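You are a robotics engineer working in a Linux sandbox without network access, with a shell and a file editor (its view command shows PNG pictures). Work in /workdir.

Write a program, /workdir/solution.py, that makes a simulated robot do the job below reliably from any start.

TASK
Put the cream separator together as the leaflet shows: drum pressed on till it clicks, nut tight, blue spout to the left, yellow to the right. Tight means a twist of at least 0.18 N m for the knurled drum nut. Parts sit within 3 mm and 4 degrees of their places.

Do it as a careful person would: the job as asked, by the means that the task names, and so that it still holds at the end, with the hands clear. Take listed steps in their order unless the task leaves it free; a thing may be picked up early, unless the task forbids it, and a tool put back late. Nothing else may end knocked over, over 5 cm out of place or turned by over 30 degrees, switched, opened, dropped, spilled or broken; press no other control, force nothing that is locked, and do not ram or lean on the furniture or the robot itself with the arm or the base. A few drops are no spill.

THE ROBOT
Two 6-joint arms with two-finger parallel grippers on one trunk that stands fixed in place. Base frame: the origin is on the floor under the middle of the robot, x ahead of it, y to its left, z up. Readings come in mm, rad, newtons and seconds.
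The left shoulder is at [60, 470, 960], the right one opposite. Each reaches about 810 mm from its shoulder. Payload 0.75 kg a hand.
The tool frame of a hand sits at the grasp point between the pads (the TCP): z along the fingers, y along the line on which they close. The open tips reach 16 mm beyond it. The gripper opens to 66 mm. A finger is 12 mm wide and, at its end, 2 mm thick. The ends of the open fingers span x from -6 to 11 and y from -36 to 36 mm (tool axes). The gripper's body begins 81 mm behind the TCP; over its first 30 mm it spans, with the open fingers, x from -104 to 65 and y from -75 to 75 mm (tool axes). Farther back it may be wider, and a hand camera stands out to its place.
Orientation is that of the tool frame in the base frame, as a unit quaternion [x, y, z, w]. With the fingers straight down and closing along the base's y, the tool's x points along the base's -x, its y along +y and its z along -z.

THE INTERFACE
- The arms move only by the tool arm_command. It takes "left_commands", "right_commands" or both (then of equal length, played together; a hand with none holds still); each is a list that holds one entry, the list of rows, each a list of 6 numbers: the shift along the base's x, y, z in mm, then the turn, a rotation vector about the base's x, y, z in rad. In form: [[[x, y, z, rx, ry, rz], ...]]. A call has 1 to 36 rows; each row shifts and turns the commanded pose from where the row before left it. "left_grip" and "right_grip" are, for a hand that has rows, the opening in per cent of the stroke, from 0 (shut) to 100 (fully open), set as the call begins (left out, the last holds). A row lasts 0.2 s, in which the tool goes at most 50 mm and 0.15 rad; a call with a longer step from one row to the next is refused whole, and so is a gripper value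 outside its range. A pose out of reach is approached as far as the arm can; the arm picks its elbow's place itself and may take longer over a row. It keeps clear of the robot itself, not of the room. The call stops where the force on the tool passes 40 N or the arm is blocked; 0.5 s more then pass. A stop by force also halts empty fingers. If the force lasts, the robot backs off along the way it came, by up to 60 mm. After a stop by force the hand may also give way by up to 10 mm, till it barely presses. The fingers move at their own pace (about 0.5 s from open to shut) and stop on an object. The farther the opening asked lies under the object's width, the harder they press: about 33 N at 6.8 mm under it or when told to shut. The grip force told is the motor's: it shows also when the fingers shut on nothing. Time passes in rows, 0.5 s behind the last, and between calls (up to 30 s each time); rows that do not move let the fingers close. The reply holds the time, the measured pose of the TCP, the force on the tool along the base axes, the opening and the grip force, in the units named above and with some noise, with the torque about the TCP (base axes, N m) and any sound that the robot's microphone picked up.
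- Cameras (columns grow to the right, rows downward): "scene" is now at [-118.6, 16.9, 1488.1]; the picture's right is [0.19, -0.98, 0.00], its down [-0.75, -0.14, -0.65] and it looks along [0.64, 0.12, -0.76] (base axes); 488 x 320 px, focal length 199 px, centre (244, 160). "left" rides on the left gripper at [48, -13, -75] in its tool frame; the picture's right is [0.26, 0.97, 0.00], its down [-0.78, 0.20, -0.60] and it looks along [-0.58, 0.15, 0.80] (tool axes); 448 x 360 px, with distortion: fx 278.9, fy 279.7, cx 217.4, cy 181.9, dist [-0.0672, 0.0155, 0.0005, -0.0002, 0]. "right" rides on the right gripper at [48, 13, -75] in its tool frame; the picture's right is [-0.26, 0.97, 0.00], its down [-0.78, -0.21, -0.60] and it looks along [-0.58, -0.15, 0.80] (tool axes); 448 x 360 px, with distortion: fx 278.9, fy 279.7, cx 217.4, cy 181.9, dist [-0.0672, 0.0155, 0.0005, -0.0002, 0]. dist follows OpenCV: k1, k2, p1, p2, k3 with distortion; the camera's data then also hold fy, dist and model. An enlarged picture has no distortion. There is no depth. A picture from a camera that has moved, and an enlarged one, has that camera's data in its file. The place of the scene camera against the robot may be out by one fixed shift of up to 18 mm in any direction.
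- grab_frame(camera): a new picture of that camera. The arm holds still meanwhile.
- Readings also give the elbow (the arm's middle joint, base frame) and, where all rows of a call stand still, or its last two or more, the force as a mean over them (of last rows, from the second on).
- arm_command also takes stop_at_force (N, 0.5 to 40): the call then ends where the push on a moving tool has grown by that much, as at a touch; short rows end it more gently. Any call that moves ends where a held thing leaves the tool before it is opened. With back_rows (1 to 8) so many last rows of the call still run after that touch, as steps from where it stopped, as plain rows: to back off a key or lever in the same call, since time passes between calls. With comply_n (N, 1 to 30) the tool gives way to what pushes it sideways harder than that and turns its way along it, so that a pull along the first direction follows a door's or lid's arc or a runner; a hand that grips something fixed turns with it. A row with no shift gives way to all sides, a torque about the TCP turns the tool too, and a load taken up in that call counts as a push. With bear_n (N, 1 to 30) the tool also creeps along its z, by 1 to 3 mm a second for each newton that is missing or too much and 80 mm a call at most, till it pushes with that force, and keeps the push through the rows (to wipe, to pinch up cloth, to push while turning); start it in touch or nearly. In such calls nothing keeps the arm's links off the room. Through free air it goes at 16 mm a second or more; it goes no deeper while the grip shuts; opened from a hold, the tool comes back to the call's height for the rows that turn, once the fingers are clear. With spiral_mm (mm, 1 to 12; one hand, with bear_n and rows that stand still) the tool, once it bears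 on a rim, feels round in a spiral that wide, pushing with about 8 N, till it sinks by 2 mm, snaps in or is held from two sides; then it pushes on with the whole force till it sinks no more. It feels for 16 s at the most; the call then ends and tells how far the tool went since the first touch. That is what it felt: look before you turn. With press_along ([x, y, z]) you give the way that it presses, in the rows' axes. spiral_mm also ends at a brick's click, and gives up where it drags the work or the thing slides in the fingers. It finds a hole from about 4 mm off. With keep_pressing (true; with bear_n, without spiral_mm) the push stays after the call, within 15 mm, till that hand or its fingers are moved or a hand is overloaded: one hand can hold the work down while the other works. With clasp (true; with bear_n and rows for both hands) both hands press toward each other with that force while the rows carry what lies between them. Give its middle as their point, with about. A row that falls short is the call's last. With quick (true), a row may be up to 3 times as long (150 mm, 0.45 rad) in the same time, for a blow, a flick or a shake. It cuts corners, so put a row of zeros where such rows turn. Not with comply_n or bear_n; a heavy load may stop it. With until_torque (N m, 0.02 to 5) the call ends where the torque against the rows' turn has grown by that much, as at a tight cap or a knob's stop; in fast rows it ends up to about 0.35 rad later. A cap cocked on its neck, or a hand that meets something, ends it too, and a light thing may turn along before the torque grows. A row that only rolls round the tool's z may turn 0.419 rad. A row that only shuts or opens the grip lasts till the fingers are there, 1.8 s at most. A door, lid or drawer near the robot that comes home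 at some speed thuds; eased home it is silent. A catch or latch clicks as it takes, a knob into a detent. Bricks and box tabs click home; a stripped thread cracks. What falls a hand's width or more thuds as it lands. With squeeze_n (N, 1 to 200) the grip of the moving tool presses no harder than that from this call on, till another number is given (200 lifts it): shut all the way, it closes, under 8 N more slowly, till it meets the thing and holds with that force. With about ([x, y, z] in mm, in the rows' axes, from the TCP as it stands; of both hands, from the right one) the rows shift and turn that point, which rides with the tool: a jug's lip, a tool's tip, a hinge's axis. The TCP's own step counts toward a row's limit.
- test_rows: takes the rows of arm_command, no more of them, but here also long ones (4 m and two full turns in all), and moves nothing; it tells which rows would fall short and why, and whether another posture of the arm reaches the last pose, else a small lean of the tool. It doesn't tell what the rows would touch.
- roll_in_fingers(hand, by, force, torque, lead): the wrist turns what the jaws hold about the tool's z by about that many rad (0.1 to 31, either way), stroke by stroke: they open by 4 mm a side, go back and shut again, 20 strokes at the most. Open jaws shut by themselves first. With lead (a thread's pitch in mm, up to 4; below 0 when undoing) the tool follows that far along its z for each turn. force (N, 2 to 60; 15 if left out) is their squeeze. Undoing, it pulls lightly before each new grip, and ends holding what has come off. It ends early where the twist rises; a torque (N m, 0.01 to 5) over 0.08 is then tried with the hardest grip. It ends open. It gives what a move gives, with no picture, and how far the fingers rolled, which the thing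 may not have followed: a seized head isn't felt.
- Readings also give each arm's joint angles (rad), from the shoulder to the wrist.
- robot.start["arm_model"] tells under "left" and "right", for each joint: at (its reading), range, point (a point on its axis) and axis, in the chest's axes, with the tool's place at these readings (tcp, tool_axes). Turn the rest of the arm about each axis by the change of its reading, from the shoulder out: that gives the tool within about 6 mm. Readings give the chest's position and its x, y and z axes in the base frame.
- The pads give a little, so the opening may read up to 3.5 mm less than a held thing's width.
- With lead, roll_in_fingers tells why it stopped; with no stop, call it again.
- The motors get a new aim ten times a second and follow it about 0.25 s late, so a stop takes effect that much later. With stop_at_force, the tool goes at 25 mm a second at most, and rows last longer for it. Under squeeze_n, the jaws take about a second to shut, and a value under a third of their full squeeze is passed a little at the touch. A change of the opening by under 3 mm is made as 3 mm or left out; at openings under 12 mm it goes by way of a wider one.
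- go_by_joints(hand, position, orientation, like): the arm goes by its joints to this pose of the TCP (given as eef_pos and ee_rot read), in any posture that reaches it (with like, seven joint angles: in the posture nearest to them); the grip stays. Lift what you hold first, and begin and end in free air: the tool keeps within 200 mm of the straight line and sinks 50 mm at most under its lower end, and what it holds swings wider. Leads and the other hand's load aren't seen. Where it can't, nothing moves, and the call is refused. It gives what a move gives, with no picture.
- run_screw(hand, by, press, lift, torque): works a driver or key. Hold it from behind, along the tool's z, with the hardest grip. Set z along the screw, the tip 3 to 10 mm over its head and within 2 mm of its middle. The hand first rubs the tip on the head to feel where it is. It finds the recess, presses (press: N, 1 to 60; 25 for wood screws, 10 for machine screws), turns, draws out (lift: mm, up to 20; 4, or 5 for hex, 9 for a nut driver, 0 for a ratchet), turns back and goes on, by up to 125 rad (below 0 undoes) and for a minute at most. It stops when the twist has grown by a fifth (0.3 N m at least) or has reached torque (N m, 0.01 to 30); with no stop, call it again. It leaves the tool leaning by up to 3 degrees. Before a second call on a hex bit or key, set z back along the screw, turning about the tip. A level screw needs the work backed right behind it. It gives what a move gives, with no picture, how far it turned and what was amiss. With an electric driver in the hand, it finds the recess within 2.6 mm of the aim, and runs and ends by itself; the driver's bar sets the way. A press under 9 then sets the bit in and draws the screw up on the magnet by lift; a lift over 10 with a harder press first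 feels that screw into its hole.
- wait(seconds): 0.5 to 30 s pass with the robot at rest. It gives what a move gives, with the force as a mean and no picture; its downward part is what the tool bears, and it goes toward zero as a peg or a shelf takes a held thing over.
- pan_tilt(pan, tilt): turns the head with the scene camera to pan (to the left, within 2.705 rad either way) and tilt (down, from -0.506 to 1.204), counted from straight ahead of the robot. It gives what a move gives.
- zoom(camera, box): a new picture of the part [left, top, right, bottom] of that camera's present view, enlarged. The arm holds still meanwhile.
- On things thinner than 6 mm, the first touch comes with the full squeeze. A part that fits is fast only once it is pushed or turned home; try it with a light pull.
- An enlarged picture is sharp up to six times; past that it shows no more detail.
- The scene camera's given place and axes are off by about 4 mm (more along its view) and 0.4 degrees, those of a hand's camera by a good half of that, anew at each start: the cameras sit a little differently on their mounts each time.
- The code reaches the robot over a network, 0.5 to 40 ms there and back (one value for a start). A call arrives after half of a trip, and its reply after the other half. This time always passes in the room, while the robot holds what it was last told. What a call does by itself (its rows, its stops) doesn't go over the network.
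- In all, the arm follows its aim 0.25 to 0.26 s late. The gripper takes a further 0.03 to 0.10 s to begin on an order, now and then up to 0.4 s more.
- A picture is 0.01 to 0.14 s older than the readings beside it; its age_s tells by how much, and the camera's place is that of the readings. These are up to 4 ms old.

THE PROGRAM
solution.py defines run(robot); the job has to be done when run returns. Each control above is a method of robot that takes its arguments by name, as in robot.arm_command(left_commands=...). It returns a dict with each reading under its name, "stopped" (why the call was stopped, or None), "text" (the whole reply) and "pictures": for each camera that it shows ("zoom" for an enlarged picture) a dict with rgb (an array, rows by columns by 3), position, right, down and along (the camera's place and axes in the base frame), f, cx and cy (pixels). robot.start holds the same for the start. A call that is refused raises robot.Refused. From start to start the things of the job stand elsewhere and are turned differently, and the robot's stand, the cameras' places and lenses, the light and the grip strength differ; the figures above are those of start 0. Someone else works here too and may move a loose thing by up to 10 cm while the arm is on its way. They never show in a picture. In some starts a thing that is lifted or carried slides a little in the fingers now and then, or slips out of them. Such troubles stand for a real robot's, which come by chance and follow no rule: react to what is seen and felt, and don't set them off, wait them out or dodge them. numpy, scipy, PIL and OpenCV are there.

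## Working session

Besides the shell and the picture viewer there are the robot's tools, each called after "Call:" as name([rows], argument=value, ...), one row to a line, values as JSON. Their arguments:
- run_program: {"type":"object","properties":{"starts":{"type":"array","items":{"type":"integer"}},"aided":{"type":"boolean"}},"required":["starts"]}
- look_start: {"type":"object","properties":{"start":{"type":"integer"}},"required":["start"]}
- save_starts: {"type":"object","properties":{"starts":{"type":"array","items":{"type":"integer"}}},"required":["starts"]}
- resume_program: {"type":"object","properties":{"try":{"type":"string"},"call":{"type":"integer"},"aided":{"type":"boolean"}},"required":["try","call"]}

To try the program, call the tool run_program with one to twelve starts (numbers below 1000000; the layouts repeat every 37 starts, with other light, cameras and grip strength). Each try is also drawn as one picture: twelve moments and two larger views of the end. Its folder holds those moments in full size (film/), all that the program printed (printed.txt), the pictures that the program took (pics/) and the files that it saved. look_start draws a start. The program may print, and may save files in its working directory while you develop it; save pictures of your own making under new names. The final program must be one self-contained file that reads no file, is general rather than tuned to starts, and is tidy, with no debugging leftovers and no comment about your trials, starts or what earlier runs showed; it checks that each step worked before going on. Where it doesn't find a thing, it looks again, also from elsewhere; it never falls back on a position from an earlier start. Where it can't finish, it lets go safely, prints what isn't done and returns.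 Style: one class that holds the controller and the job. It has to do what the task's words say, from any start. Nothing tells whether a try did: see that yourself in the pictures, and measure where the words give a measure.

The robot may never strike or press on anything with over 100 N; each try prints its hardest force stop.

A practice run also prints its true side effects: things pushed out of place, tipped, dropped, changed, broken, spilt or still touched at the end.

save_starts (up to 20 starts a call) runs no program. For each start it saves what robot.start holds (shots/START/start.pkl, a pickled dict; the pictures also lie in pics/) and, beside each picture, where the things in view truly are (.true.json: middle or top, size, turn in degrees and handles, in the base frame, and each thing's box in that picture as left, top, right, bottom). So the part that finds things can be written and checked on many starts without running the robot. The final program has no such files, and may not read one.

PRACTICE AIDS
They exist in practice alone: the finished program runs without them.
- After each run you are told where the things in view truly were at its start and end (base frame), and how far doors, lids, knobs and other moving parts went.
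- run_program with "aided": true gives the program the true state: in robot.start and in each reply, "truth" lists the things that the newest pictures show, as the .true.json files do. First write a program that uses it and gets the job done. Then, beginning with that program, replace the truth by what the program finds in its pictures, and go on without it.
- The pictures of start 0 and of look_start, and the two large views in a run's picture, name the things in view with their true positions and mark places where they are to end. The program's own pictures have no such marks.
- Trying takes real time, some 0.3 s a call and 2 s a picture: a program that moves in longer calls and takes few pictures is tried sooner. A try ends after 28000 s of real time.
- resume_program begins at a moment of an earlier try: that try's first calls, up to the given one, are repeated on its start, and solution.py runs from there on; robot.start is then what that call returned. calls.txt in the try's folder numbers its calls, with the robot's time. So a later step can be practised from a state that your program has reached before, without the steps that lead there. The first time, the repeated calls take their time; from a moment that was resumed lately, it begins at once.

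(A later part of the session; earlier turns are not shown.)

```bash
cd /workdir && cat src/i_plan.py src/j_look.py
```

```text
    # ------------------------------------------------------------ planning

    def seat(self, name):
        """A part's place: on the axis of the part which takes it or, if it has play, halfway to the motor's."""
        guide = GUIDES[name] if GUIDES.get(name) in self.seated else "motor"
        middle = (self.pose(guide if name in TIGHT_FITS else "motor") + self.pose(guide))[:2, 3] / 2
        return frame((*middle, self.pose("motor")[2, 3] + SEATS[name]), (0, 0, HEADINGS.get(name, 0) + self.facing))

    def rest(self, name):
        """Where a part comes to rest when it is set on: the nut stays at the top of its thread."""
        return raised(self.seat(name), THREAD * (name == "nut"))

    def goals(self, name):
        """The poses in which a part may be set on the separator, with what speaks against each."""
        seat = self.rest(name)
        if name == "stopper":
            return [(seat @ turn, 0 if i % 18 == 0 else 20) for i, turn in enumerate(TURNS)]
        return [(raised(seat, FLOAT_DROP * (name == "float")), 0)]

    def stages(self, name, terrain):
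        """Poses on free parts of the board where a part can be put down to be taken anew."""
        attitudes = TURNS[:1] if name in ROUND else TURNS[::3]
        if name == "stopper":
            attitudes = [*TURNS[:18:2], *(attitudes @ LYING[0])]
        elif lean(self.pose(name)) > 0.8:
            attitudes = [*attitudes, *(TURNS[::3] @ frame(turn=untwist(self.pose(name))[3:]))]
        board, found = self.pose("board")[:3, 3], []
        for x, y in itertools.product(np.arange(-140, 70, 25), np.arange(-330, 331, 30)):
            for attitude in attitudes:
                shift = board + (x, y, -moved(attitude, DENSE[name])[:, 2].min())
                points = moved(attitude, SPARSE[name][:400]) + shift
                foot = points[points[:, 2] < board[2] + 3]
                if ((abs(foot - board)[:, :2] < BOARD_HALF + (15 if name in WIDE else -8)).all()
                        and terrain.wide[map_cells(points)].max() < board[2] + 13):
                    found.append(frame(shift) @ attitude)
        found.sort(key=lambda pose: pose[0, 3] + 0.4 * abs(pose[1, 3]))
        toppled = name == "stopper" and lean(self.pose(name)) > 0.8
        return [(found[i], 8.0 if toppled and lean(found[i]) < 0.8 else 4.0)
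                for i in self.random.permutation(min(len(found), 800))[:150]]

    @staticmethod
    def hover_height(name, pose, terrain):
        """How far a part has to rise from a pose to be free of what is under it or reaches through it."""
        points = moved(pose, np.vstack([SPARSE[name], SHAPES[name][0].centre]))
        return max(terrain.narrow[map_cells(points)].max() - points[:, 2].min(), 5) + 9

    def way_in(self, hand, tool, kind, terrain, part):
        """The pose from which the open hand can come straight to a grip on a part's points, if there is one."""
        points = self.hand_points(hand, kind.opening)
        there = moved(tool, points)
        if (there[:, 2] < terrain.narrow[map_cells(there)]).any() or touches(hand, tool, kind.opening, part):
            return None
        for upward in (0, 0.6, 3):
            away = unit(upward * UP - tool[:3, 2])
            path = self.line(hand, tool, frame(45 * away) @ tool)
            if (path is not None and within_range(path[-1])
                    and all(self.clearance(hand, q, points, terrain.narrow) > 0 for q in path)
                    and not any(touches(hand, frame(way * away) @ tool, kind.opening, part) for way in range(9, 46, 9))):
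                return frame(45 * away) @ tool
        return None

    def terminal(self, name, pose, cost, terrain, picking=False):
        """A pose of a part at one end of a move, with what speaks against each hand, kind of grip and turn there."""
        kinds = grips_of(name, self.covered(name))
        tools = pose @ np.array([kind.ready if picking else kind.tools for kind in kinds])
        rises = (0, 0 if self.covered(name) else self.hover_height(name, pose, terrain))
        costs = np.array([sum(strain(self.solve(hand, raised(tools, rise))) for rise in rises) for hand in SIDE])
        costs += np.array([[np.inf if kind.slewed and pose[2, 2] < 0.9 else kind.cost] for kind in kinds])
        return Record(pose=pose, tools=tools, terrain=terrain, tried=set(),
                      costs=np.where(tools[..., 2, 2] > -0.05, np.inf, costs / 2 + cost))

    def plan(self, name, limit, before=(), after=(), whim=0.0):
        """A part's next move: straight to the separator if that costs under a limit, else the cheapest way.

        Points that are to be kept clear of may be given for the time before it is taken, and after.
        A whim adds chance to the costs, so that a move which failed isn't tried in the same way again.
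        """
        def pooled(ends):
            costs = np.min([end.costs for end in ends], 0)
            return costs.min(-1, keepdims=True) if name in ROUND else costs

        def leg(origin, ends):
            """The cheapest way from one end to any of some others: at both, the end and (hand, kind, turn)."""
            total = pooled([origin]) + pooled(ends)
            hand, kind, turn = np.unravel_index(total.argmin(), total.shape)
            turns = slice(None) if name in ROUND else turn
            return [(end, (hand, kind, end.costs[hand, kind].argmin() if name in ROUND else turn))
                    for end in (origin, min(ends, key=lambda end: end.costs[hand, kind, turns].min()))]

        def clear(end, grip):
            if grip not in end.tried:
                end.tried.add(grip)
                if self.way_in(hands[grip[0]], end.tools[grip[1:]], kinds[grip[1]], end.terrain,
                               moved(end.pose, DENSE[name])) is None:
                    end.costs[grip] = np.inf
            return end.costs[grip] < np.inf

        hands, kinds = list(SIDE), grips_of(name, self.covered(name))
        later = self.terrain(without=name, extra=after)
        start = self.terminal(name, self.pose(name), 0, self.terrain(without=name, extra=before), True)
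        start.costs += whim * self.random.random(start.costs.shape[:2] + (1,))
        goals, stages = [self.terminal(name, *goal, later) for goal in self.goals(name)], None
        for _ in range(4000):
            here, onward = pooled([start]), pooled(goals)
            cost, via = (here + onward).min() if limit else np.inf, None
            if cost > limit and stages is None:
                stages = [self.terminal(name, *stage, later) for stage in self.stages(name, later)]
            for stage in stages or []:
                there = pooled([stage])
                total = (here + there).min() + (there + onward).min()
                if total < cost:
                    cost, via = total, stage
            if cost == np.inf:
                return None
            steps = leg(start, goals) if via is None else leg(start, [via]) + leg(via, goals)
            if all(clear(*step) for step in steps):
                (_, (hand, kind, turn)), (end, (_, _, end_turn)) = steps[:2]
                hold = kinds[kind].tools[turn]
                return Record(name=name, hand=hands[hand], kind=kinds[kind], start=start.pose, hold=hold,
                              tool=kinds[kind].ready[turn], final=via is None, cost=cost,
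                              watched=via is None or name == "stopper",
                              goal=end.tools[kind, end_turn] @ inv(hold))
        return None

    # ------------------------------------------------------------ looking

    def snap(self, camera, box=None):
        if box is None:
            return self.robot.grab_frame(camera=camera)["pictures"][camera]
        return self.robot.zoom(camera=camera, box=[int(edge) for edge in box])["pictures"]["zoom"]

    def lens(self, camera):
        """A camera's plain picture from before, moved to where the camera is now."""
        pic, mount = self.plain[camera]
        return Record(**{**vars(pic), "given": self.reading.get(camera, np.eye(4)) @ mount})

    def focus(self, camera, points):
        """A picture that is enlarged as far as the given points allow."""
        lens = self.lens(camera)
        pixels = project(lens, moved(inv(self.camera(lens)), points))
        low, high = pixels.min(0), pixels.max(0)
        share = max(((high - low + 24) / lens.size).max(), 1 / 6 if camera == "scene" else 1 / 3)
        if share > 0.8:
            return picture(camera, self.snap(camera))
        half = np.round(lens.size * share / 2)
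        middle = np.clip(np.round((low + high) / 2), half, lens.size - half)
        return picture(camera, self.snap(camera, [*(middle - half), *(middle + half)]))

    def overview(self):
        """The whole work place from the head, put together from six enlarged pictures."""
        width, height = self.lens("scene").size // 4
        tiles = [[self.snap("scene", (left, top, left + width, top + height))
                  for left in width // 2 + width * np.arange(3)] for top in (height - 10, 2 * height - 10)]
        return picture("scene", {**tiles[0][0], "rgb": np.vstack([np.hstack([tile["rgb"] for tile in row])
                                                                  for row in tiles])})

    def loosen(self, key, spread):
        self.cov[self.slot[key], self.slot[key]] += np.diag(np.square(spread))

    def loosen_turn(self, name, point, spread):
        """Allows for a part having turned about the upright through one of its points."""
        pose = twist(self.error(name)) @ self.anchor[name][1]
        way = spread * np.r_[np.cross(moved(pose, point), pose[:3, 2]), pose[:3, 2]]
        self.cov[self.slot[name], self.slot[name]] += np.outer(way, way)

    def age(self):
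        """Lets go of what was known about an arm's error in a posture that it has left."""
        for hand in SIDE:
            change, slot = norm(self.q[hand] - self.looked_from[hand]), self.slot[hand, "slack"]
            kept = np.exp(-change / 0.4)
            self.state[slot] *= kept
            self.cov[slot] *= kept
            self.cov[:, slot] *= kept
            self.loosen((hand, "slack"), np.array(ARM_ERRORS["slack"]) * np.sqrt(1.02 - kept ** 2))
            self.loosen((hand, "joints"), np.full(6, 0.001 * np.sqrt(change)))
            self.looked_from[hand] = self.q[hand]

    def match(self, pics, name):
        """Fits all known things to the pictures; gives how well each body of one of them matches, if in view."""
        self.age()
        views, qualities = self.fit(pics, [key for key in self.anchor if key != "leaflet"]), []
        for body in SHAPES[name]:
            shares = [view.quality for view in views if view.body is body for _ in view.points]
            if len(shares) > 15:
                qualities.append(np.mean(shares))
        return qualities or [0.0]

    def look(self, name, cameras, *spreads, around=None, more=(), whole=False):
        """Measures a part, allowing for wider and wider spreads until it matches well; gives how well, or 0."""
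        points = moved(self.pose(name), SPARSE[name])
        points = points if around is None else np.vstack([points, around])
        pics = [self.focus(camera, points) for camera in cameras] + list(more)
        self.age()
        state, cov, best = self.state, self.cov, None
        for spread in spreads:
            spin = 0.1 if best and name not in ROUND else 0.0
            if best and name in SPOUTS and best.qualities[-1] < MATCHED < best.qualities[0]:
                self.anchor[name] = best.anchor[0], best.anchor[1] @ self.spout_turn(pics, name, self.pose(name))
                spread, spin = spreads[0] if best.qualities[0] > WELL_MATCHED else spread, 0.02
            self.state, self.cov = state, cov.copy()
            self.loosen(name, spread)
            self.loosen_turn(name, np.zeros(3), spin)
            qualities = self.match(pics, name)
            merit = np.mean(qualities + qualities[:1])
            if best is None or merit > max(best.merit + 0.05, MATCHED):
                best = Record(qualities=qualities, merit=merit, state=self.state, cov=self.cov,
                              anchor=self.anchor[name])
            self.state, self.cov, self.anchor[name] = best.state, best.cov, best.anchor
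            if min(best.qualities) > (WELL_MATCHED if spread is spreads[0] else MATCHED) and best.merit > WELL_MATCHED:
                break
        quality = min(best.qualities) if whole else best.qualities[0]
        return quality if quality > MATCHED else 0.0

    def stack_pictures(self, cameras):
        """Pictures of the whole separator, whose parts may have been pushed sideways on each other."""
        riders = [name for name in STACK if name in self.seated]
        self.loosen("motor", CREPT)
        for lowest, name in enumerate(riders):
            shear = SHEAR * (4 if GUIDES.get(name) in self.held else 1)
            self.loosen_turn(name, np.zeros(3), 0.0 if name in ROUND else shear / 60)
            for axis in (0, 1):
                rows = [self.slot[rider].start + axis for rider in riders[lowest:]]
                self.cov[np.ix_(rows, rows)] += shear ** 2
        points = np.vstack([moved(self.pose(name), SPARSE[name]) for name in ("motor", *riders)])
        return [self.focus(camera, points) for camera in cameras]

    def viewpoints(self, hand, target, distances, elevations):
        """Clear postures in which a hand's camera looks at a point, with their bearings and elevations."""
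        heading = bearing(hand, frame(target))
        place, axis = map(np.array, CAMERA_MOUNT[hand])
        terrain, points, found = self.terrain(hand), self.hand_points(hand, STROKE)[::5], []
        for swing, elevation, distance in itertools.product(np.radians(np.arange(-60, 61, 15)), elevations, distances):
            tool = tool_pointing(heading + swing, PI / 2 - elevation - np.arctan2(-axis[0], axis[2]))
            tool[:3, 3] = target - moved(tool, place + distance * unit(axis))
            q = self.solve(hand, tool)
            if strain(q) < 3 and self.clearance(hand, q, points, terrain.wide) > 15:
                found.append(Record(q=q, eye=moved(tool, place), distance=distance, swing=swing, elevation=elevation))
        return found

    def watch(self, hand, name):
        """Brings a hand to where its camera sees a part from the side, across the head's view."""
        points = moved(self.pose(name), SPARSE[name][:150])
        target, head = points.mean(0), self.camera(self.lens("scene"))[:3, 3]
        obstacles = [entry for entry in self.obstacles(self.lens(hand)) if entry[0] is not FINGER]
        foot = points[points[:, 2] < points[:, 2].min() + 20]

        def merit(view):
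            seen = unhidden(foot + 3 * unit(view.eye - foot), view.eye, obstacles).mean()
            across = norm(np.cross(unit(view.eye - target), unit(head - target)))
            return 4 * min(seen, 0.4) + 2 * across - view.distance / 300 - 0.3 * strain(view.q)

        views = self.viewpoints(hand, target, (260, 320, 400), np.radians((15, 25, 35, 45)))
        return any(self.travel(hand, view.q, STROKE) for view in sorted(views, key=merit, reverse=True)[:3])

    # ------------------------------------------------------------ taking stock

    def find_motor(self, pic):
        """Finds the motor, by which all other places are then reckoned."""
        prior = self.state.copy(), self.cov.copy()
        if not self.find("motor", [pic], self.candidates(pic, "motor", [TURNS[:1]], *MOTOR_ZONE)):
            return False
        motor, (self.state, self.cov) = frame((*self.pose("motor")[:2, 3], TABLE + BOARD_THICKNESS)), prior
        self.assume("motor", motor, np.zeros(6))
        self.assume("board", motor @ frame((-50, 0, 0)), (2, 2, 0, 0, 0, 0))
        self.assume("holder", motor @ frame((40, 145, 0)), (2, 2, 0, 0, 0, 0))
        self.match([pic], "motor")
        return True

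    def find_loose(self, name, pics):
        """Searches the whole work place for a part in the ways that it can stand or lie."""
        ways, zone, more = [TURNS[:1]], PARTS_ZONE, []
        if name == "leaflet":
            ways, zone = [about(2, np.radians(np.arange(-24, 25, 3))) @ about(1, 0.53)], LEAFLET_ZONE
        elif name == "stopper":
            ways = [TURNS[:18:2]] + [TURNS[::2] @ lying for lying in LYING]
        elif name in self.handled:
            ways += [TURNS[::2] @ about(0, tilt) for tilt in (*PROPPED, *TIPPED.get(name, []))]
            more = self.askew(name)
        return self.find(name, pics, self.candidates(pics[0], name, ways, *(self.pose("board")[:2, 3] + zone)) + more)

    def search_seat(self, name):
        """Looks from three sides whether a part has come to lie across its seat."""
        self.assume(name, self.rest(name), UNSTEADY)
        for hand in SIDE:
            self.watch(hand, name)
        self.forget(name)
        pics = [self.focus(camera, moved(self.rest(name), 2 * SPARSE[name])) for camera in (*SIDE, "scene")]
        self.match(pics, "motor")
        return self.find(name, pics, self.askew(name))

    def search_for(self, name, overview):
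        """Looks for a part with the hands' cameras, from one place after another."""
        if name in self.handled and name != "stopper" and self.search_seat(name):
            return True
        self.park_both()
        middle = self.pose("board")[:3, 3]
        for spot, hand in itertools.product(((170, 0, 0), (0, 250, 0), (0, -250, 0), (-100, 0, 0)), SIDE):
            views = self.viewpoints(hand, middle + spot, (380, 460), np.radians((35, 45, 55)))
            view = min(views, key=lambda view: strain(view.q) - 2 * view.elevation, default=None)
            if view and self.travel(hand, view.q, STROKE):
                pic = picture(hand, self.snap(hand))
                self.match([pic], "motor")
                found = self.find_loose(name, [pic, overview])
                self.park(hand)
                if found:
                    return True
        return False

    def astray(self, overview):
        """The loose things whose places are unknown, or which the picture doesn't show there."""
        self.age()
        views = self.fit([overview], [name for name in self.anchor if name != "leaflet"])
        return [name for name in ("motor", *BY_SIZE) if name not in self.seated and (
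            name not in self.anchor or any(view.quality < 0.3 and len(view.points) > 20 for view in views
                                           if view.body is SHAPES[name][0]))]

    def take_stock(self):
        """Looks over the work place and finds anew whatever has been moved."""
        if not self.astray(self.overview()):
            return
        self.park_both()
        overview = self.overview()
        lost = self.astray(overview)
        if "motor" in lost:
            lost.remove("motor")
            self.loosen("motor", (50, 50, 0, 0, 0, 0))
            self.match([overview], "motor")
        for name in lost:
            self.forget(name)
        for name in [name for name in lost if not self.find_loose(name, [overview])]:
            self.search_for(name, overview)

    def calibrate(self, hand):
        """Learns an arm's errors from pictures of the things taken in different postures."""
        views = self.viewpoints(hand, self.pose("motor")[:3, 3] + 80 * UP, (340, 400), np.radians((30, 40, 50)))
        for swing, elevation in ((0, 0.87), (0.6, 0.52), (-0.6, 0.52)):
            view = min(views, default=None,
                       key=lambda view: norm((view.swing - swing, view.elevation - elevation)) + view.distance / 1e3)
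            if view and self.travel(hand, view.q + (0, 0, 0, 0, 0, 0.7 * swing), STROKE):
                self.match([picture(hand, self.snap(hand))], "motor")
        self.park(hand)

    def survey(self):
        """Finds the motor and the things around it, and learns the arms' errors."""
        for hand in SIDE:
            self.drive(hand, [PARKED[hand]])
        for pan, tilt in ((0.0, 0.87), (0.12, 0.8), (-0.12, 0.8)):
            self.read(self.robot.pan_tilt(pan=pan, tilt=tilt))
            pic = picture("scene", self.snap("scene"))
            self.plain["scene"] = pic, pic.given
            overview = self.overview()
            if self.find_motor(overview):
                break
        else:
            raise Stuck("the motor was not found")
        for name in ("leaflet", *BY_SIZE):
            self.find_loose(name, [overview])
        for hand in SIDE:
            self.calibrate(hand)

    def motor_heading(self):
        """How far the motor is turned from facing the robot, by the side edges of its dark label."""
        angles, heights = np.meshgrid(np.radians(np.arange(-55, 55.1, 0.25)), np.arange(36, 67, 2.0))
        radii = np.interp(heights, *SHAPES["motor"][0].profile[2:6, ::-1].T)
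        points = moved(self.pose("motor"), np.stack([-radii * np.cos(angles), -radii * np.sin(angles), heights], -1))
        pic = self.focus("scene", points[[0, -1]].reshape(-1, 3))
        pixels = project(pic, moved(inv(self.camera(pic)), points)).astype(np.float32)
        slope = np.gradient(np.median(cv2.remap(pic.tones[..., 0], pixels, None, cv2.INTER_LINEAR), 0))
        first, last = angles[0, slope.argmin()], angles[0, slope.argmax()]
        return (first + last) / 2 if abs(last - first - LABEL_WIDTH) < 0.06 else 0.0
```

```bash
cd /workdir && cat src/a_head.py src/b_shapes.py; cat dev.py full.py ev.sh t44.py t39.py t25.py
```

```text
"""Puts the cream separator together, guided by the head camera and both hand cameras.

Lengths are in mm, angles in rad, poses are 4 x 4 matrices. One filter holds everything that is
uncertain (camera errors, arm errors, the poses of the parts) and is fed by matching the outlines
of the parts' shapes against the edges in the pictures.
"""
import functools
import itertools
from types import SimpleNamespace as Record

import cv2
import numpy as np
from numpy.linalg import inv, norm
from scipy.spatial import ConvexHull, cKDTree
from scipy.spatial.transform import Rotation

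PI = np.pi
UP = np.array([0.0, 0.0, 1.0])


# ---------------------------------------------------------------- poses

def frame(shift=(0, 0, 0), turn=(0, 0, 0)):
    pose = np.eye(4)
    pose[:3, :3] = cv2.Rodrigues(np.array(turn, float))[0]
    pose[:3, 3] = shift
    return pose


def twist(step):
    return frame(step[:3], step[3:])


def untwist(pose):
    return np.r_[pose[:3, 3], Rotation.from_matrix(pose[:3, :3]).as_rotvec()]


def about(axis, angle):
    """Turns about a coordinate axis, for one angle or an array of them."""
    i, j = (axis + 1) % 3, (axis + 2) % 3
    pose = np.zeros(np.shape(angle) + (4, 4))
    pose[..., axis, axis] = pose[..., 3, 3] = 1
    pose[..., i, i] = pose[..., j, j] = np.cos(angle)
    pose[..., j, i] = np.sin(angle)
    pose[..., i, j] = -np.sin(angle)
    return pose


def moved(pose, points):
    return points @ pose[:3, :3].T + pose[:3, 3]


def raised(pose, height):
    return frame(height * UP) @ pose


def unit(vectors):
    return vectors / (norm(vectors, axis=-1, keepdims=True) + 1e-12)


def lean(pose):
    return np.arccos(np.clip(pose[2, 2], -1, 1))


def yaw(pose):
    return np.arctan2(pose[1, 0], pose[0, 0])


def turned_like(pose, other):
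    """A pose turned about its own z as far as another one is."""
    return pose @ about(2, yaw(inv(pose) @ other))


def tool_pointing(heading, tilt):
    """The tool turned to a heading and tilted outward from straight down, closing level."""
    return about(2, heading) @ about(1, PI - tilt)


# ---------------------------------------------------------------- the arms

SHOULDERS = {"left": (60, 470, 960), "right": (60, -470, 960)}
OTHER = {"left": "right", "right": "left"}
SIDE = {"left": 1, "right": -1}
UPPER_ARM, FOREARM, WRIST_TO_TCP, ELBOW_BEND = 305.9, 300.0, 199.7, 0.1964
FLANGE = frame((WRIST_TO_TCP, 0, 0), (0, PI / 2, 0))
JOINT_AXES = (2, 1, 1, 0, 1, 2)
JOINT_LOW = np.array([-2.0, -1.5, 0.42, -2.6, 0.2, -2.7])
JOINT_HIGH = np.array([2.0, 1.2, 2.8, 2.6, 2.1, 2.7])
JOINT_GIVE = np.array([2.8, 2.8, 2.8, 12, 10, 10]) / 1000      # rad per N m
JOINT_PLAY = np.array([4.3, 4, 7, 2.5, 2, 4.5]) / 1000         # rad that friction holds back
STROKE = 66.0
TRUNK_FRONT, TRUNK_TOP = 190.0, 850.0


def link_frames(q):
    """The frames of the six links in the shoulder's axes; the last is the tool's."""
    waist = about(2, q[0])
    upper = waist @ about(1, q[1] + ELBOW_BEND - PI / 2)
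    fore = upper @ frame((UPPER_ARM, 0, 0), (0, q[2] - ELBOW_BEND, 0))
    roll = fore @ frame((FOREARM, 0, 0), (q[3], 0, 0))
    pitch = roll @ about(1, q[4])
    return [waist, upper, fore, roll, pitch, pitch @ about(0, q[5]) @ FLANGE]


def joint_angles(tool):
    """Joint angles for tool poses in the shoulder's axes; out of reach gives a straight elbow."""
    wrist = tool[..., :3, 3] - WRIST_TO_TCP * tool[..., :3, 2]
    span = norm(wrist, axis=-1)
    rise = np.arcsin(wrist[..., 2] / span)
    waist = np.arctan2(wrist[..., 1], wrist[..., 0])
    inner, outer = (np.arccos(np.clip((a * a + span ** 2 - b * b) / (2 * a * span), -1, 1))
                    for a, b in ((UPPER_ARM, FOREARM), (FOREARM, UPPER_ARM)))
    rest = about(1, rise - outer) @ about(2, -waist) @ tool @ inv(FLANGE)
    return np.stack([waist, PI / 2 - ELBOW_BEND - rise - inner, inner + outer + ELBOW_BEND,
                     np.arctan2(rest[..., 1, 0], -rest[..., 2, 0]),
                     np.arccos(np.clip(rest[..., 0, 0], -1, 1)),
                     np.arctan2(rest[..., 0, 1], rest[..., 0, 2])], -1)


def joint_torques(links, point, force, first=6):
    """What a force (N) at a point does to the first so many joints, in N m."""
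    axes = np.array([link[:3, k] for link, k in zip(links, JOINT_AXES)])
    arms = point - np.array([link[:3, 3] for link in links])
    return (np.cross(arms, force) * axes).sum(1) * (np.arange(6) < first) / 1000


def weight_torques(links):
    masses = ((0.8, 1, (153, 0, 0)), (0.9, 2, (180, 0, 0)), (0.7, 5, (-8, 0, -115)))
    return sum(joint_torques(links, moved(links[k], np.array(centre)), -9.81 * mass * UP, k + 1)
               for mass, k, centre in masses)


def bearing(hand, pose):
    """The heading from a hand's shoulder to a pose."""
    return np.arctan2(*(pose[:2, 3] - SHOULDERS[hand][:2])[::-1])


def within_range(q, slack=0.0):
    return ((q > JOINT_LOW - slack) & (q < JOINT_HIGH + slack)).all(-1)


def strain(q):
    """How awkward postures are; infinite beyond the joints' ranges."""
    stretch = (q[..., 1] - 1.1) / 0.05, (0.95 - q[..., 2]) / 0.3, (0.56 - q[..., 2]) / 0.06, (0.6 - q[..., 4]) / 0.3
    cost = (np.maximum(0, stretch) ** 2).sum(0) + 0.5 * q[..., 3] ** 2 + 0.15 * q[..., 5] ** 2
    return np.where(within_range(q), cost, np.inf)


# ---------------------------------------------------------------- shapes

def thinned(points, step):
    """About one point for each cube of the given size, in shuffled order."""
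    kept = np.unique(np.round(points / step).astype(int), axis=0, return_index=True)[1]
    return points[np.random.default_rng(0).permutation(kept)]


def lathe(profile, place=np.eye(4)):
    """A body of revolution from (radius, height, whether the crease there shows as an edge)."""
    profile = np.array(profile, float)
    corners, rings = profile[:, :2], []
    for a, b in zip(corners, corners[1:]):
        for r, z in np.linspace(a, b, int(norm(b - a) / 1.5) + 2):
            angles = np.linspace(0, 2 * PI, int(r * 4.2) + 2)
            rings.append(np.c_[r * np.cos(angles), r * np.sin(angles), np.full(len(angles), z)])
    middle = (corners[:, 1].min() + corners[:, 1].max()) / 2
    return Record(profile=corners, creases=np.flatnonzero(profile[:, 2]), planes=None, place=place,
                  skin=moved(place, np.vstack(rings)), centre=middle * UP,
                  size=norm(corners - (0, middle), axis=1).max())


def block(*sections, step=1.5, rounding=0.0):
    """The convex body around rectangles, each (z, x from, x to, y from, y to)."""
    corners = np.array([(x, y, s[0]) for s in sections for x in s[1:3] for y in s[3:5]], float)
    hull, skin = ConvexHull(corners), []
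    for triangle in corners[hull.simplices]:
        n = int(norm(triangle - triangle[[1, 2, 0]], axis=1).max() / step) + 1
        i, j = np.triu_indices(n + 1)
        skin.append(np.c_[i, j - i, n - j] / n @ triangle)
    centre = corners.mean(0)
    return Record(corners=corners, planes=np.unique(hull.equations.round(5), axis=0), place=np.eye(4),
                  skin=np.vstack([thinned(np.vstack(skin), step), corners]), centre=centre,
                  size=norm(corners - centre, axis=1).max(), rounding=rounding)


def box(x, y, z, step=1.5, rounding=0.0):
    return block((z[0], *x, *y), (z[1], *x, *y), step=step, rounding=rounding)


def tube(length):
    return lathe([(0, 0, 0), (9.3, 0, 0), (9.3, length, 1), (0, length, 0)],
                 frame((0, -60.5, 18), (PI / 2 + 6.7 / length, 0, 0)))


def tray(hole, length):
    """A spout: a ring-shaped tray with a tube."""
    return [lathe([(hole, 6.5, 0), (54.5, 0, 0), (54.5, 6.3, 0), (60, 6.3, 1), (60, 32.1, 1), (57.1, 32.1, 1),
                   (57.1, 9.5, 0), (hole + 3.3, 9.5, 0), (hole + 3.3, 22.2, 1), (hole, 22.2, 1), (hole, 6.5, 1)]),
            tube(length)]


TABLE, BOARD_THICKNESS = 750.0, 8.0
BOARD_HALF = np.array([165.0, 400.0])
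SHAPES = {
    "board": [box((-165, 165), (-400, 400), (-0.1, 0), 10)],
    "leaflet": [box((0, 2), (-211, 211), (0, 300), 3)],
    "holder": [lathe([(6.6, 0, 0), (18.5, 0, 1), (18.5, 20, 1), (6.6, 20, 1), (6.6, 0, 0)])],
    "motor": [lathe([(0, 0, 0), (72.6, 0, 0), (76.2, 8, 1), (76, 20.7, 0), (68.7, 70.8, 0), (65, 95, 0),
                     (60, 100.2, 1), (60, 118.1, 1), (57.3, 118.1, 1), (57.3, 100.2, 0), (11.6, 100.2, 0),
                     (11.6, 106.5, 1), (5, 106.5, 0), (5, 123, 0), (3.8, 124.5, 1), (0, 124.5, 0)])],
    "drum": [lathe([(0, 0, 0), (28.8, 0, 1), (28.8, 12, 1), (25, 12, 0), (11.2, 34, 1), (7, 34, 0),
                    (7, 56, 1), (5.1, 56, 0), (5.1, 69, 1), (0, 69, 0)])],
    "cone": [lathe([(24, 0, 0), (25.9, 0, 1), (13.8, 20, 0), (10.7, 20, 0), (10.7, 34, 1), (7.5, 34, 1),
                    (7.5, 18, 0), (24, 0, 0)])],
    "cover": [lathe([(27, 0, 0), (29.1, 0, 1), (29.1, 7.6, 1), (17.6, 28.2, 1), (17.6, 43, 0), (16.6, 44.1, 1),
                     (7.5, 44.1, 1), (7.5, 28, 0), (27, 0, 0)])],
    "nut": [lathe([(6.3, 0, 0), (14.4, 0, 1), (14.4, 10.9, 0), (13.7, 12, 1), (6.3, 12, 1), (6.3, 0, 0)])],
    "blue spout": tray(31.7, 79.5),
    "yellow spout": tray(21.8, 64.8),
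    "chamber": [lathe([(0, 0, 0), (54.5, 0, 0), (54.5, 6.5, 0), (60, 6.5, 1), (60, 42.1, 1), (57.1, 42.1, 1),
                       (57.1, 12, 0), (26.3, 12, 0), (26.3, 24, 1), (23.5, 24, 1), (23.5, 16, 0), (0, 16, 0)])],
    "float": [lathe([(0, 0, 0), (19.6, 0, 0), (21.6, 2, 1), (21.6, 16, 1), (19.6, 18.1, 1), (3.9, 18.1, 0),
                     (3.9, 22, 0), (3, 23.1, 1), (0, 23.1, 0)])],
    "bowl": [lathe([(0, 0, 0), (54.7, 0, 1), (54.7, 6.5, 0), (57.1, 6.5, 0), (91.8, 42.1, 1), (91.8, 84, 1),
                    (88.1, 84, 1), (88.1, 42.8, 1), (57, 10.2, 1), (11.8, 10.2, 0), (11.8, 26.3, 1), (7.8, 26.3, 1),
                    (7.8, 8, 0), (0, 8, 0)])],
    "stopper": [lathe([(0, 0, 0), (5.7, 0, 1), (5.7, 18.5, 0), (10, 18.5, 1), (10, 22.3, 1), (4.85, 22.3, 0),
                       (4.85, 86.8, 0), (0, 86.8, 0)]), box((-21.7, 21.7), (-5.8, 5.8), (86.8, 104.2), rounding=2.5)],
}

SKINS = {name: np.vstack([body.skin for body in bodies]) for name, bodies in SHAPES.items()}
SPARSE = {name: thinned(skin, 5) for name, skin in SKINS.items()}
DENSE = {name: thinned(skin, 2.5) for name, skin in SKINS.items()}
ROUND = [name for name, bodies in SHAPES.items() if len(bodies) == 1 and bodies[0].planes is None]

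# The hand in tool axes. A finger's pad lies at y = 0.
FINGER = block((16, -1, 8, 0, 2), (0, -6, 11, 0, 8), (-20, -15, 16, 0, 17), (-50, -35, 26, 0, 27),
               (-78, -30, 32, 0, 29), step=4)
FINGER_UNDERSIDE = np.array([10.0, 0, 5])
PAD = block((16, -1, 8, 0, 0.1), (0, -6, 11, 0, 0.1), (-5, -8, 12, 0, 0.1), step=1).skin
PALM = [block((-100, -20, 15, -76, 76), (-76, -20, 15, -76, 76), step=6),
        box((-38, 33), (-35, 35), (-100, -76), 6), box((-40, 18), (-28, 28), (-140, -100), 6),
        box((-112, -40), (-25, 25), (-140, -93), 6), box((-35, 35), (-35, 35), (-215, -140), 8)]
CAMERA_CASE = {"left": box((33, 65), (-24, -3), (-93, -73), 5), "right": box((33, 65), (3, 24), (-93, -73), 5)}
CAMERA_MOUNT = {"left": ((48, -13, -75), (-0.58, 0.15, 0.8)), "right": ((48, 13, -75), (-0.58, -0.15, 0.8))}
ARM_LINK = box((-40, 320), (-40, 40), (-40, 40), 12)


def touches(hand, tool, opening, points):
    """Whether a hand comes too close to any of the points."""
    local = moved(inv(tool), points)
    beside = np.c_[local[:, 0], abs(local[:, 1]) - opening / 2, local[:, 2]]
    tests = [(FINGER, beside, 2.0)] + [(body, local, 5.0) for body in PALM + [CAMERA_CASE[hand]]]
    return any((body.planes[:, :3] @ spots.T + body.planes[:, 3:]).max(0).min() < margin
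               for body, spots, margin in tests)


def outline(body, eye, step):
    """Points on a body's creases and silhouette seen from eye, with tangents and surface normals."""
    if body.planes is not None:
        parts = [np.zeros((0, 9))]
        for a, b in itertools.combinations(body.corners, 2):
            outward = np.sign((a + b) / 2 - body.centre) * (a == b)
            if np.count_nonzero(outward) == 2 and np.count_nonzero(outward * (eye - a) > 0) == 1:
                n = int(np.clip(norm(b - a) / step, 1, 120))
                across = unit(np.cross(b - a, eye - a))
                inset = body.rounding * (outward - across * np.sign(across @ outward))
                points = a - inset + np.outer((np.arange(n) + 0.5) / n, b - a)
                normal = unit(outward) + inset / 0.4
                parts.append(np.c_[points, np.tile(np.r_[unit(b - a), normal], (n, 1))])
        return np.split(np.vstack(parts), 3, axis=1)
    corners = body.profile
    along = unit(np.diff(corners, axis=0))
    outward = along[:, ::-1] * (1, -1)
    at_corner = unit(np.r_[outward[:1], outward] + np.r_[outward, outward[-1:]])
    bearing, rows = np.arctan2(eye[1], eye[0]), [np.zeros((0, 8))]
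    for i in body.creases:
        n = int(np.clip(2 * PI * corners[i, 0] / step, 8, 100))
        rows.append(np.c_[bearing + (np.arange(n) + 0.5) * 2 * PI / n,
                          np.tile([*corners[i], 0, 0, *at_corner[i], 1], (n, 1))])
    for a, b, direction, normal in zip(corners, corners[1:], along, outward):
        if b[1] - a[1] > 2:
            grazing = (a[0] + direction[0] / direction[1] * (eye[2] - a[1])) / (norm(eye[:2]) + 1e-6)
            if abs(grazing) < 0.98:
                n = int(np.clip(norm(b - a) / step, 1, 25))
                places = a + np.outer((np.arange(n) + 0.5) / n, b - a)
                rows += [np.c_[np.full(n, bearing + side * np.arccos(grazing)), places,
                               np.tile([*direction, *normal, 0], (n, 1))] for side in (1, -1)]
    rows = np.vstack(rows)
    c, s = np.cos(rows[:, 0]), np.sin(rows[:, 0])
    points, tangents, normals = (np.c_[rows[:, k] * c, rows[:, k] * s, rows[:, k + 1]] for k in (1, 3, 5))
    return points, tangents + rows[:, 7:] * np.c_[-s, c, 0 * c], normals


def hides(body, points, eye, margin):
    """Which points a body hides from the eye; all in the body's axes."""
    rays = eye - points
    share = np.clip(((body.centre - points) * rays).sum(1) / (rays ** 2).sum(1), 0, 1)
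    near = norm(points + share[:, None] * rays - body.centre, axis=1) < body.size + margin
    if not near.any():
        return near
    p, d = points[near], rays[near]
    if body.planes is not None:
        rate = d @ body.planes[:, :3].T + 1e-9
        t = (margin - p @ body.planes[:, :3].T - body.planes[:, 3]) / rate
        near[near] = np.where(rate < 0, t, 0).max(1).clip(0) < np.where(rate > 0, t, 1).min(1).clip(None, 1)
        return near
    (r0, z0), (dr, dz) = body.profile[:-1].T, np.diff(body.profile, axis=0).T
    dz = np.where(abs(dz) < 1e-3, 1e-3, dz)
    radius, growth = r0 + dr / dz * (p[:, 2:] - z0), dr / dz * d[:, 2:]
    a = (d[:, :2] ** 2).sum(1)[:, None] - growth ** 2 + 1e-12
    b = (p[:, :2] * d[:, :2]).sum(1)[:, None] - radius * growth
    square = b * b - a * ((p[:, :2] ** 2).sum(1)[:, None] - radius ** 2)
    t = (np.multiply.outer((1, -1), np.sqrt(abs(square))) - b) / a
    part = (p[:, 2:] + t * d[:, 2:] - z0) / dz
    near[near] = ((square > 0) & (t > 0) & (t < 1) & (part >= 0) & (part <= 1)).any((0, 2))
    return near


"""dev wrapper: logging, overlays, checkpoints"""
import sys,os,time,pickle,traceback; sys.path.insert(0,'/workdir')
import numpy as np,cv2
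from PIL import Image
import sep
from sep import *
np.set_printoptions(precision=2,suppress=True,linewidth=220)
NAMES={'separator motor':'motor','separator drum':'drum','dividing cone':'cone','drum cover':'cover','knurled drum nut':'nut','skim milk spout':'blue spout','cream spout':'yellow spout','float chamber':'chamber','milk float':'float','separator bowl':'bowl','milk stopper':'stopper','dairy board':'board'}
LOG=open('log.txt','w') if os.path.basename(os.getcwd())!='workdir' else sys.stdout
def log(*a): print(*a,file=LOG,flush=True)
class Spy:
    def __init__(s,robot,n=0): s.r=robot; s.n=n; s.start=robot.start; s.Refused=robot.Refused; s.truth={}; s.rec=[]; s.note(robot.start)
    def note(s,r):
        for t in r.get('truth') or []:
            if t['name'] in NAMES: s.truth[NAMES[t['name']]]=t
    def __getattr__(s,k):
        f=getattr(s.r,k)
        def g(**kw):
            s.n+=1; t=time.time(); r=f(**kw); s.note(r); r['real']=time.time()-t
            s.rec.append((s.n,k,kw,{a:b for a,b in r.items() if a not in('pictures','truth','arm_model')}))
            extra=[l for l in r['text'].split('\n') if not l.startswith(('t:','left_','right_','chest','head')) and 'joints allow' not in l and not l.startswith('stops so far')] if k not in('zoom','grab_frame') else []
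            if r.get('stopped') or extra: log(f'   !{s.n} {k}',r.get('stopped'),' | '.join(extra)[:300])
            return r
        return g
def ov(a,pic,views):
    im=pic.rgb.copy(); sc=1 if im.shape[1]>600 else 2
    im=cv2.resize(im,None,fx=sc,fy=sc,interpolation=cv2.INTER_CUBIC)
    for v in views:
        if v.pic is pic:
            for p in (a.traced(v,a.state)[0]+.5)*sc-.5: cv2.circle(im,tuple(np.round(p*16).astype(int)),14,(0,255,0) if v.quality>MATCHED else (255,0,0),-1,cv2.LINE_AA,4)
    return im
def fmt(u): return '[%.1f %.1f %.1f|%.1f %.1f %.1f]'%(*u[:3],*np.degrees(u[3:]))
class Dev(Assembler):
    quiet=0; shots=0
    def rel(s,n):
        P=s.pose(n); M=s.pose('motor'); a=P[:3,2]
        return '(%.1f %.1f %.1f tilt %.1f %.1f%s)'%(*(P-M)[:3,3],np.degrees(np.arcsin(a[0])),np.degrees(np.arcsin(a[1])),'' if n in ROUND else ' yaw %.1f'%np.degrees(np.arctan2(P[1,0],P[0,0])))
    def err(s,n):
        T=s.robot.truth
        if n not in T or 'motor' not in T: return ''
        L=SKINS[n]; c=moved(s.pose(n),(L.max(0)+L.min(0))/2); o=np.array([*T['motor']['centre'][:2],758])-s.pose('motor')[:3,3]
        return 'err%s tt%s'%((c+o-T[n]['centre']).round(1),T[n]['tilt'])
    def match(s,pics,name):
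        pre=pickle.dumps(s.pack()); s._v=[]; q=super().match(pics,name); n=s.robot.n; tag=f'{n:04d}'
        while os.path.exists(f'ov/{tag}.pkl'): tag+='b'
        os.makedirs('ov',exist_ok=True); pickle.dump((pre,[{**{k:getattr(p,k) for k in('camera','given','rgb','bend','focal','centre')}} for p in pics],name),open(f'ov/{tag}.pkl','wb'))
        for p in pics: Image.fromarray(ov(s,p,s._v)).save(f'ov/{tag}_{p.camera}.jpg',quality=88)
        log(f' {tag} match {name} q'+'/'.join('%.2f'%x for x in q),' '.join(p.camera[0].upper()+':'+','.join(f'{v.name[:3]}{v.quality*100:.0f}'+(f'/{len(v.points)}' if v.name==name else '') for v in s._v if v.pic is p and (v.name==name or v.quality<.5)) for p in pics),s.rel(name) if name in s.anchor else '',s.err(name) if name in s.anchor else '')
        return q
    def fit(s,pics,names):
        s._v=super().fit(pics,names); return s._v
    def find(s,name,*a,**k):
        t=time.time(); e=super().find(name,*a,**k); log(f' {s.robot.n} find {name} {e:.1f} {time.time()-t:.0f}s',s.rel(name) if e and 'motor' in s.anchor else '',s.err(name) if e and 'motor' in s.anchor else ''); return e
    def drive(s,hand,path,*a,**k):
        r=super().drive(hand,path,*a,**k); want=s.links(hand,path[-1])[5]; T=s.tool(hand)
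        log(f'  {s.robot.n} drive {hand[0]} {len(path)}{"" if r else " FAILED"} miss',fmt(np.r_[(T-want)[:3,3],untwist(T@inv(want))[3:]]),'F',np.round(s.now[hand+'_contact_force']).astype(int),'w%.1f'%s.now[hand+'_gripper_width'],k or ''); return r
    def grip(s,hand,opening,**k):
        w=super().grip(hand,opening,**k); log(f'  {s.robot.n} grip {hand[0]} {opening:.0f} -> {w} f{s.now[hand+"_grasp_force"]}'); return w
    def route(s,*a,**k):
        t=time.time(); r=super().route(*a,**k)
        if r is None or time.time()-t>2: log('  route',a[0],r is not None,'%.1fs'%(time.time()-t))
        return r
    def plan(s,name,*a,**k):
        t=time.time(); m=super().plan(name,*a,**k)
        if m is None: log('PLAN',name,None)
        else:
            T=s.pose(name)@m.tool if name in s.anchor else m.tool; G=m.goal@m.hold; f=lambda T:np.degrees(np.arccos(-T[2,2]))
            log(f'PLAN {name} {m.hand} w{m.kind.width:.0f} tilt {f(T):.0f}->{f(G):.0f} final {m.final} cost {m.cost:.1f} {time.time()-t:.1f}s')
        return m
    def transfer(s,m):
        s.checkpoint(m.name[:3]+str(s.robot.n)); r=super().transfer(m); log('TRANSFER',m.name,r,s.misfit(m.name,s.rest(m.name)) if m.name in s.anchor and m.final else ''); tr(s,m.name); return r
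    def motor_heading(s):
        r=super().motor_heading(); log('HEADING %.1f'%np.degrees(r)); tr(s,'nut'); return r
    def turn_nut(s,st,*a):
        r=super().turn_nut(st,*a); T=s.robot.truth
        o=OTHER[st.hand]; log('STROKE',a,r,'h%.1f'%(s.pose('nut')-s.pose('motor'))[2,3],*([f"rel {(T['nut']['yaw']-T['motor']['yaw'])%360:.0f} z{T['nut']['centre'][2]:.0f} motor {T['motor']['centre'][:2]} {T['motor']['yaw']:.0f}"] if 'nut' in T and 'motor' in T else []),'helper',np.round(s.now[o+'_contact_force']).astype(int),(s.tool(o)-s.pose('motor'))[:3,3].round(1)); return r
    def inspect(s,l):
        r=super().inspect(l); log('INSPECT',r); est(s); return r
    def put_right(s): s.checkpoint('right'); return super().put_right()
    def tighten(s): s.checkpoint('tighten'); return super().tighten()
    def astray(s,p):
        r=super().astray(p)
        if r: log(f' {s.robot.n} ASTRAY',r,[(v.name[:3],round(v.quality,2),len(v.points)) for v in s._v if v.name in r]); os.makedirs('ov',exist_ok=True); Image.fromarray(ov(s,p,s._v)).save(f'ov/{s.robot.n:04d}_astray.jpg',quality=85)
        return r
    def pack(s): return {k:v for k,v in vars(s).items() if k not in('robot','_v','plain')}
    def checkpoint(s,tag):
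        s.read(s.robot.wait(seconds=0.5)); log(f'CHECKPOINT {tag} call {s.robot.n}')
        pickle.dump((s.pack(),s.plain,s.robot.n,s.robot.truth),open(f'ck_{tag}.pkl','wb'))
def _wrap(k):
    def f(s,*a,**kw):
        r=getattr(Assembler,k)(s,*a,**kw)
        if not r or k in('press',): log(f' {s.robot.n} {k.upper()}',r)
        return r
    setattr(Dev,k,f)
for k in('hold_down','approach','take','lift','finish','bring','align','lower','press','insert','put_back','search_for','watch','travel','settle'): _wrap(k)
def start(robot,cls=Dev,resume=None):
    if resume is None: return cls(Spy(robot))
    d,plain,n,truth=pickle.load(open(resume,'rb')); a=cls.__new__(cls); vars(a).update(d); a.plain=plain; a.robot=Spy(robot,n); a.robot.truth={**truth,**a.robot.truth}; a.read(robot.start); return a
def guarded(a,f):
    t=time.time()
    try: f(a)
    except Exception: log(traceback.format_exc()); print('CRASH',traceback.format_exc()[-400:])
    pickle.dump(a.robot.rec,open('rec.pkl','wb')); R=a.robot.rec; T=[e[3]['t'] for e in R if 't' in e[3]] or [0]; log('END calls',a.robot.n,'real %.0fs sim %.0fs cpu %.0fs'%(time.time()-t,T[-1]-T[0],time.process_time()),{k:(sum(e[1]==k for e in R),round(sum(e[3]['real'] for e in R if e[1]==k))) for k in {e[1] for e in R}})
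def tr(a,n):
    T=a.robot.truth
    if n not in T or 'motor' not in T: return
    M=np.array([*T['motor']['centre'][:2],758]); t=T[n]; L=SKINS[n]
    P=frame(t['centre'],(0,0,np.radians(t['yaw'])))@frame(-(L.max(0)+L.min(0))/2)
    log('TRUE',n,(P[:3,3]-M).round(1),'yaw',t['yaw'],'tilt',t['tilt'],'foot',np.array(t['foot_top_z'])-758,'motor',T['motor']['centre'],T['motor']['yaw'])

def est(a):
    ns=[n for n in STACK if n in a.seated]; T=a.robot.truth
    log('EST',*[f"{n[:3]}{a.off_axis(n).round(1)}"+('' if n in ROUND else '%.1f'%np.degrees(np.arctan2(*a.pose(n)[1::-1,0]))) for n in ns])
    if 'motor' in T: log('TRU',*[f"{n[:3]}{np.subtract(T[n]['centre'],T['motor']['centre'])[:2]-(0,{'blue spout':40,'yellow spout':-33}.get(n,0))}{T[n]['yaw']:.0f}/{T[n]['centre'][2]:.0f}" for n in ns if n in T],'motor',T['motor']['centre'][:2],T['motor']['yaw'])
import sys; sys.path.insert(0,'/workdir')
from dev import *
def run(robot): guarded(start(robot),lambda a:a.run())
#!/bin/bash
# events of a run folder
grep -v -E "^  [0-9]+ (drive . [0-9]+ miss|grip)|^ [0-9]+b* match|CHECKPOINT|^STROKE|^TRUE|find .*err|None stops so far" /workdir/runs/$1/log.txt | cut -c1-${2:-150}
from t25 import *
f=sys.argv[1]
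a=load(f); seat=a.seat('nut'); print(seat[:3,3],a.q)
for hand in sys.argv[2:]:
  ter=a.terrain(hand,without='nut')
  for kind in grips_of('nut')[3:12]:
    pts=a.hand_points(hand,kind.opening)[::3]; sw=np.arange(90,-91,-5); hs=bearing(hand,seat)+np.radians(sw)
    lo,hi=(a.solve(hand,frame(seat[:3,3]+r*UP)@about(2,hs)@kind.tools[0]) for r in (0,12))
    print(hand,'tilt %.0f'%np.degrees(np.arccos(-kind.tools[0][2,2])))
    print('  sw ',' '.join('%4d'%s for s in sw))
    print('  str',' '.join('%4.1f'%min(max(strain(x),strain(y)),99) for x,y in zip(lo,hi)))
    print('  q2 ',' '.join('%4.2f'%x[2] for x in hi))
    print('  q4 ',' '.join('%4.2f'%x[4] for x in hi))
    print('  clr',' '.join('%4.0f'%min(a.clearance(hand,x,pts,ter.narrow),99) for x in lo))
from t25 import *
def loadov(f):
    pre,pics,name=pickle.load(open(f,'rb')); d=pickle.loads(pre); a=Assembler.__new__(Assembler); vars(a).update(d)
    P=[]
    for p in pics:
        g=p['given']; sh=dict(position=g[:3,3],right=g[:3,0],down=g[:3,1],along=g[:3,2],rgb=p['rgb'],f=p['focal'][0],fy=p['focal'][1],cx=p['centre'][0]+.5,cy=p['centre'][1]+.5,dist=list(p['bend'])); P.append(picture(p['camera'],sh))
    return a,P,name
if __name__=='__main__':
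  for f,n in(('runs/044_start88/ov/0915.pkl',None),('runs/044_start88/ov/0644.pkl','blue spout'),('runs/044_start88/ov/0676.pkl','blue spout')):
    a,P,name=loadov(f); name=n or name; t=time.time()
    q=a.look(name,[],RESTING,NUDGED,NUDGED,more=P,with_tube=True); print(name,q,np.degrees(yaw(a.pose(name))),a.misfit(name,a.rest(name)),time.time()-t)
import sys,pickle; sys.path.insert(0,'/workdir')
from dev import *
def load(f):
    pre,pics,name=pickle.load(open(f,'rb')); d=pickle.loads(pre); a=Assembler.__new__(Assembler); vars(a).update(d); return a
if __name__=='__main__':
    a=load('runs/041_start66/ov/0813.pkl'); print(list(a.anchor), a.seated, a.pose('motor')[:3,3], a.pose('board')[:3,3])
    P=a.pose('stopper'); print(P, moved(P,np.array([[0,0,0],[0,0,96],[22,0,96],[-22,0,96]])))
    a.q={h:PARKED[h] for h in SIDE}
    t=a.terrain(without='stopper'); st=a.terminal('stopper',P,0,t,True); kinds=grips_of('stopper')
    print(np.isfinite(st.costs).sum((1,2)))
    idx=np.argsort(st.costs.ravel())[:400]; n=0
    for i in idx:
        h,k,tn=np.unravel_index(i,st.costs.shape)
        if not np.isfinite(st.costs[h,k,tn]): break
        hand=list(SIDE)[h]; tool=st.tools[k,tn]; there=moved(tool,a.hand_points(hand,kinds[k].opening)); c=there[:,2]-t.narrow[map_cells(there)]
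        ok=a.way_in(hand,tool,kinds[k],t,moved(P,DENSE['stopper'])) is not None
        if n<25 or ok: print(hand,'%.1f'%st.costs[h,k,tn],'w',kinds[k].width,'tilt %.0f'%np.degrees(np.arccos(-tool[2,2])),'clear %.1f'%c.min(),there[c.argmin()].round(),ok)
        n+=1
```

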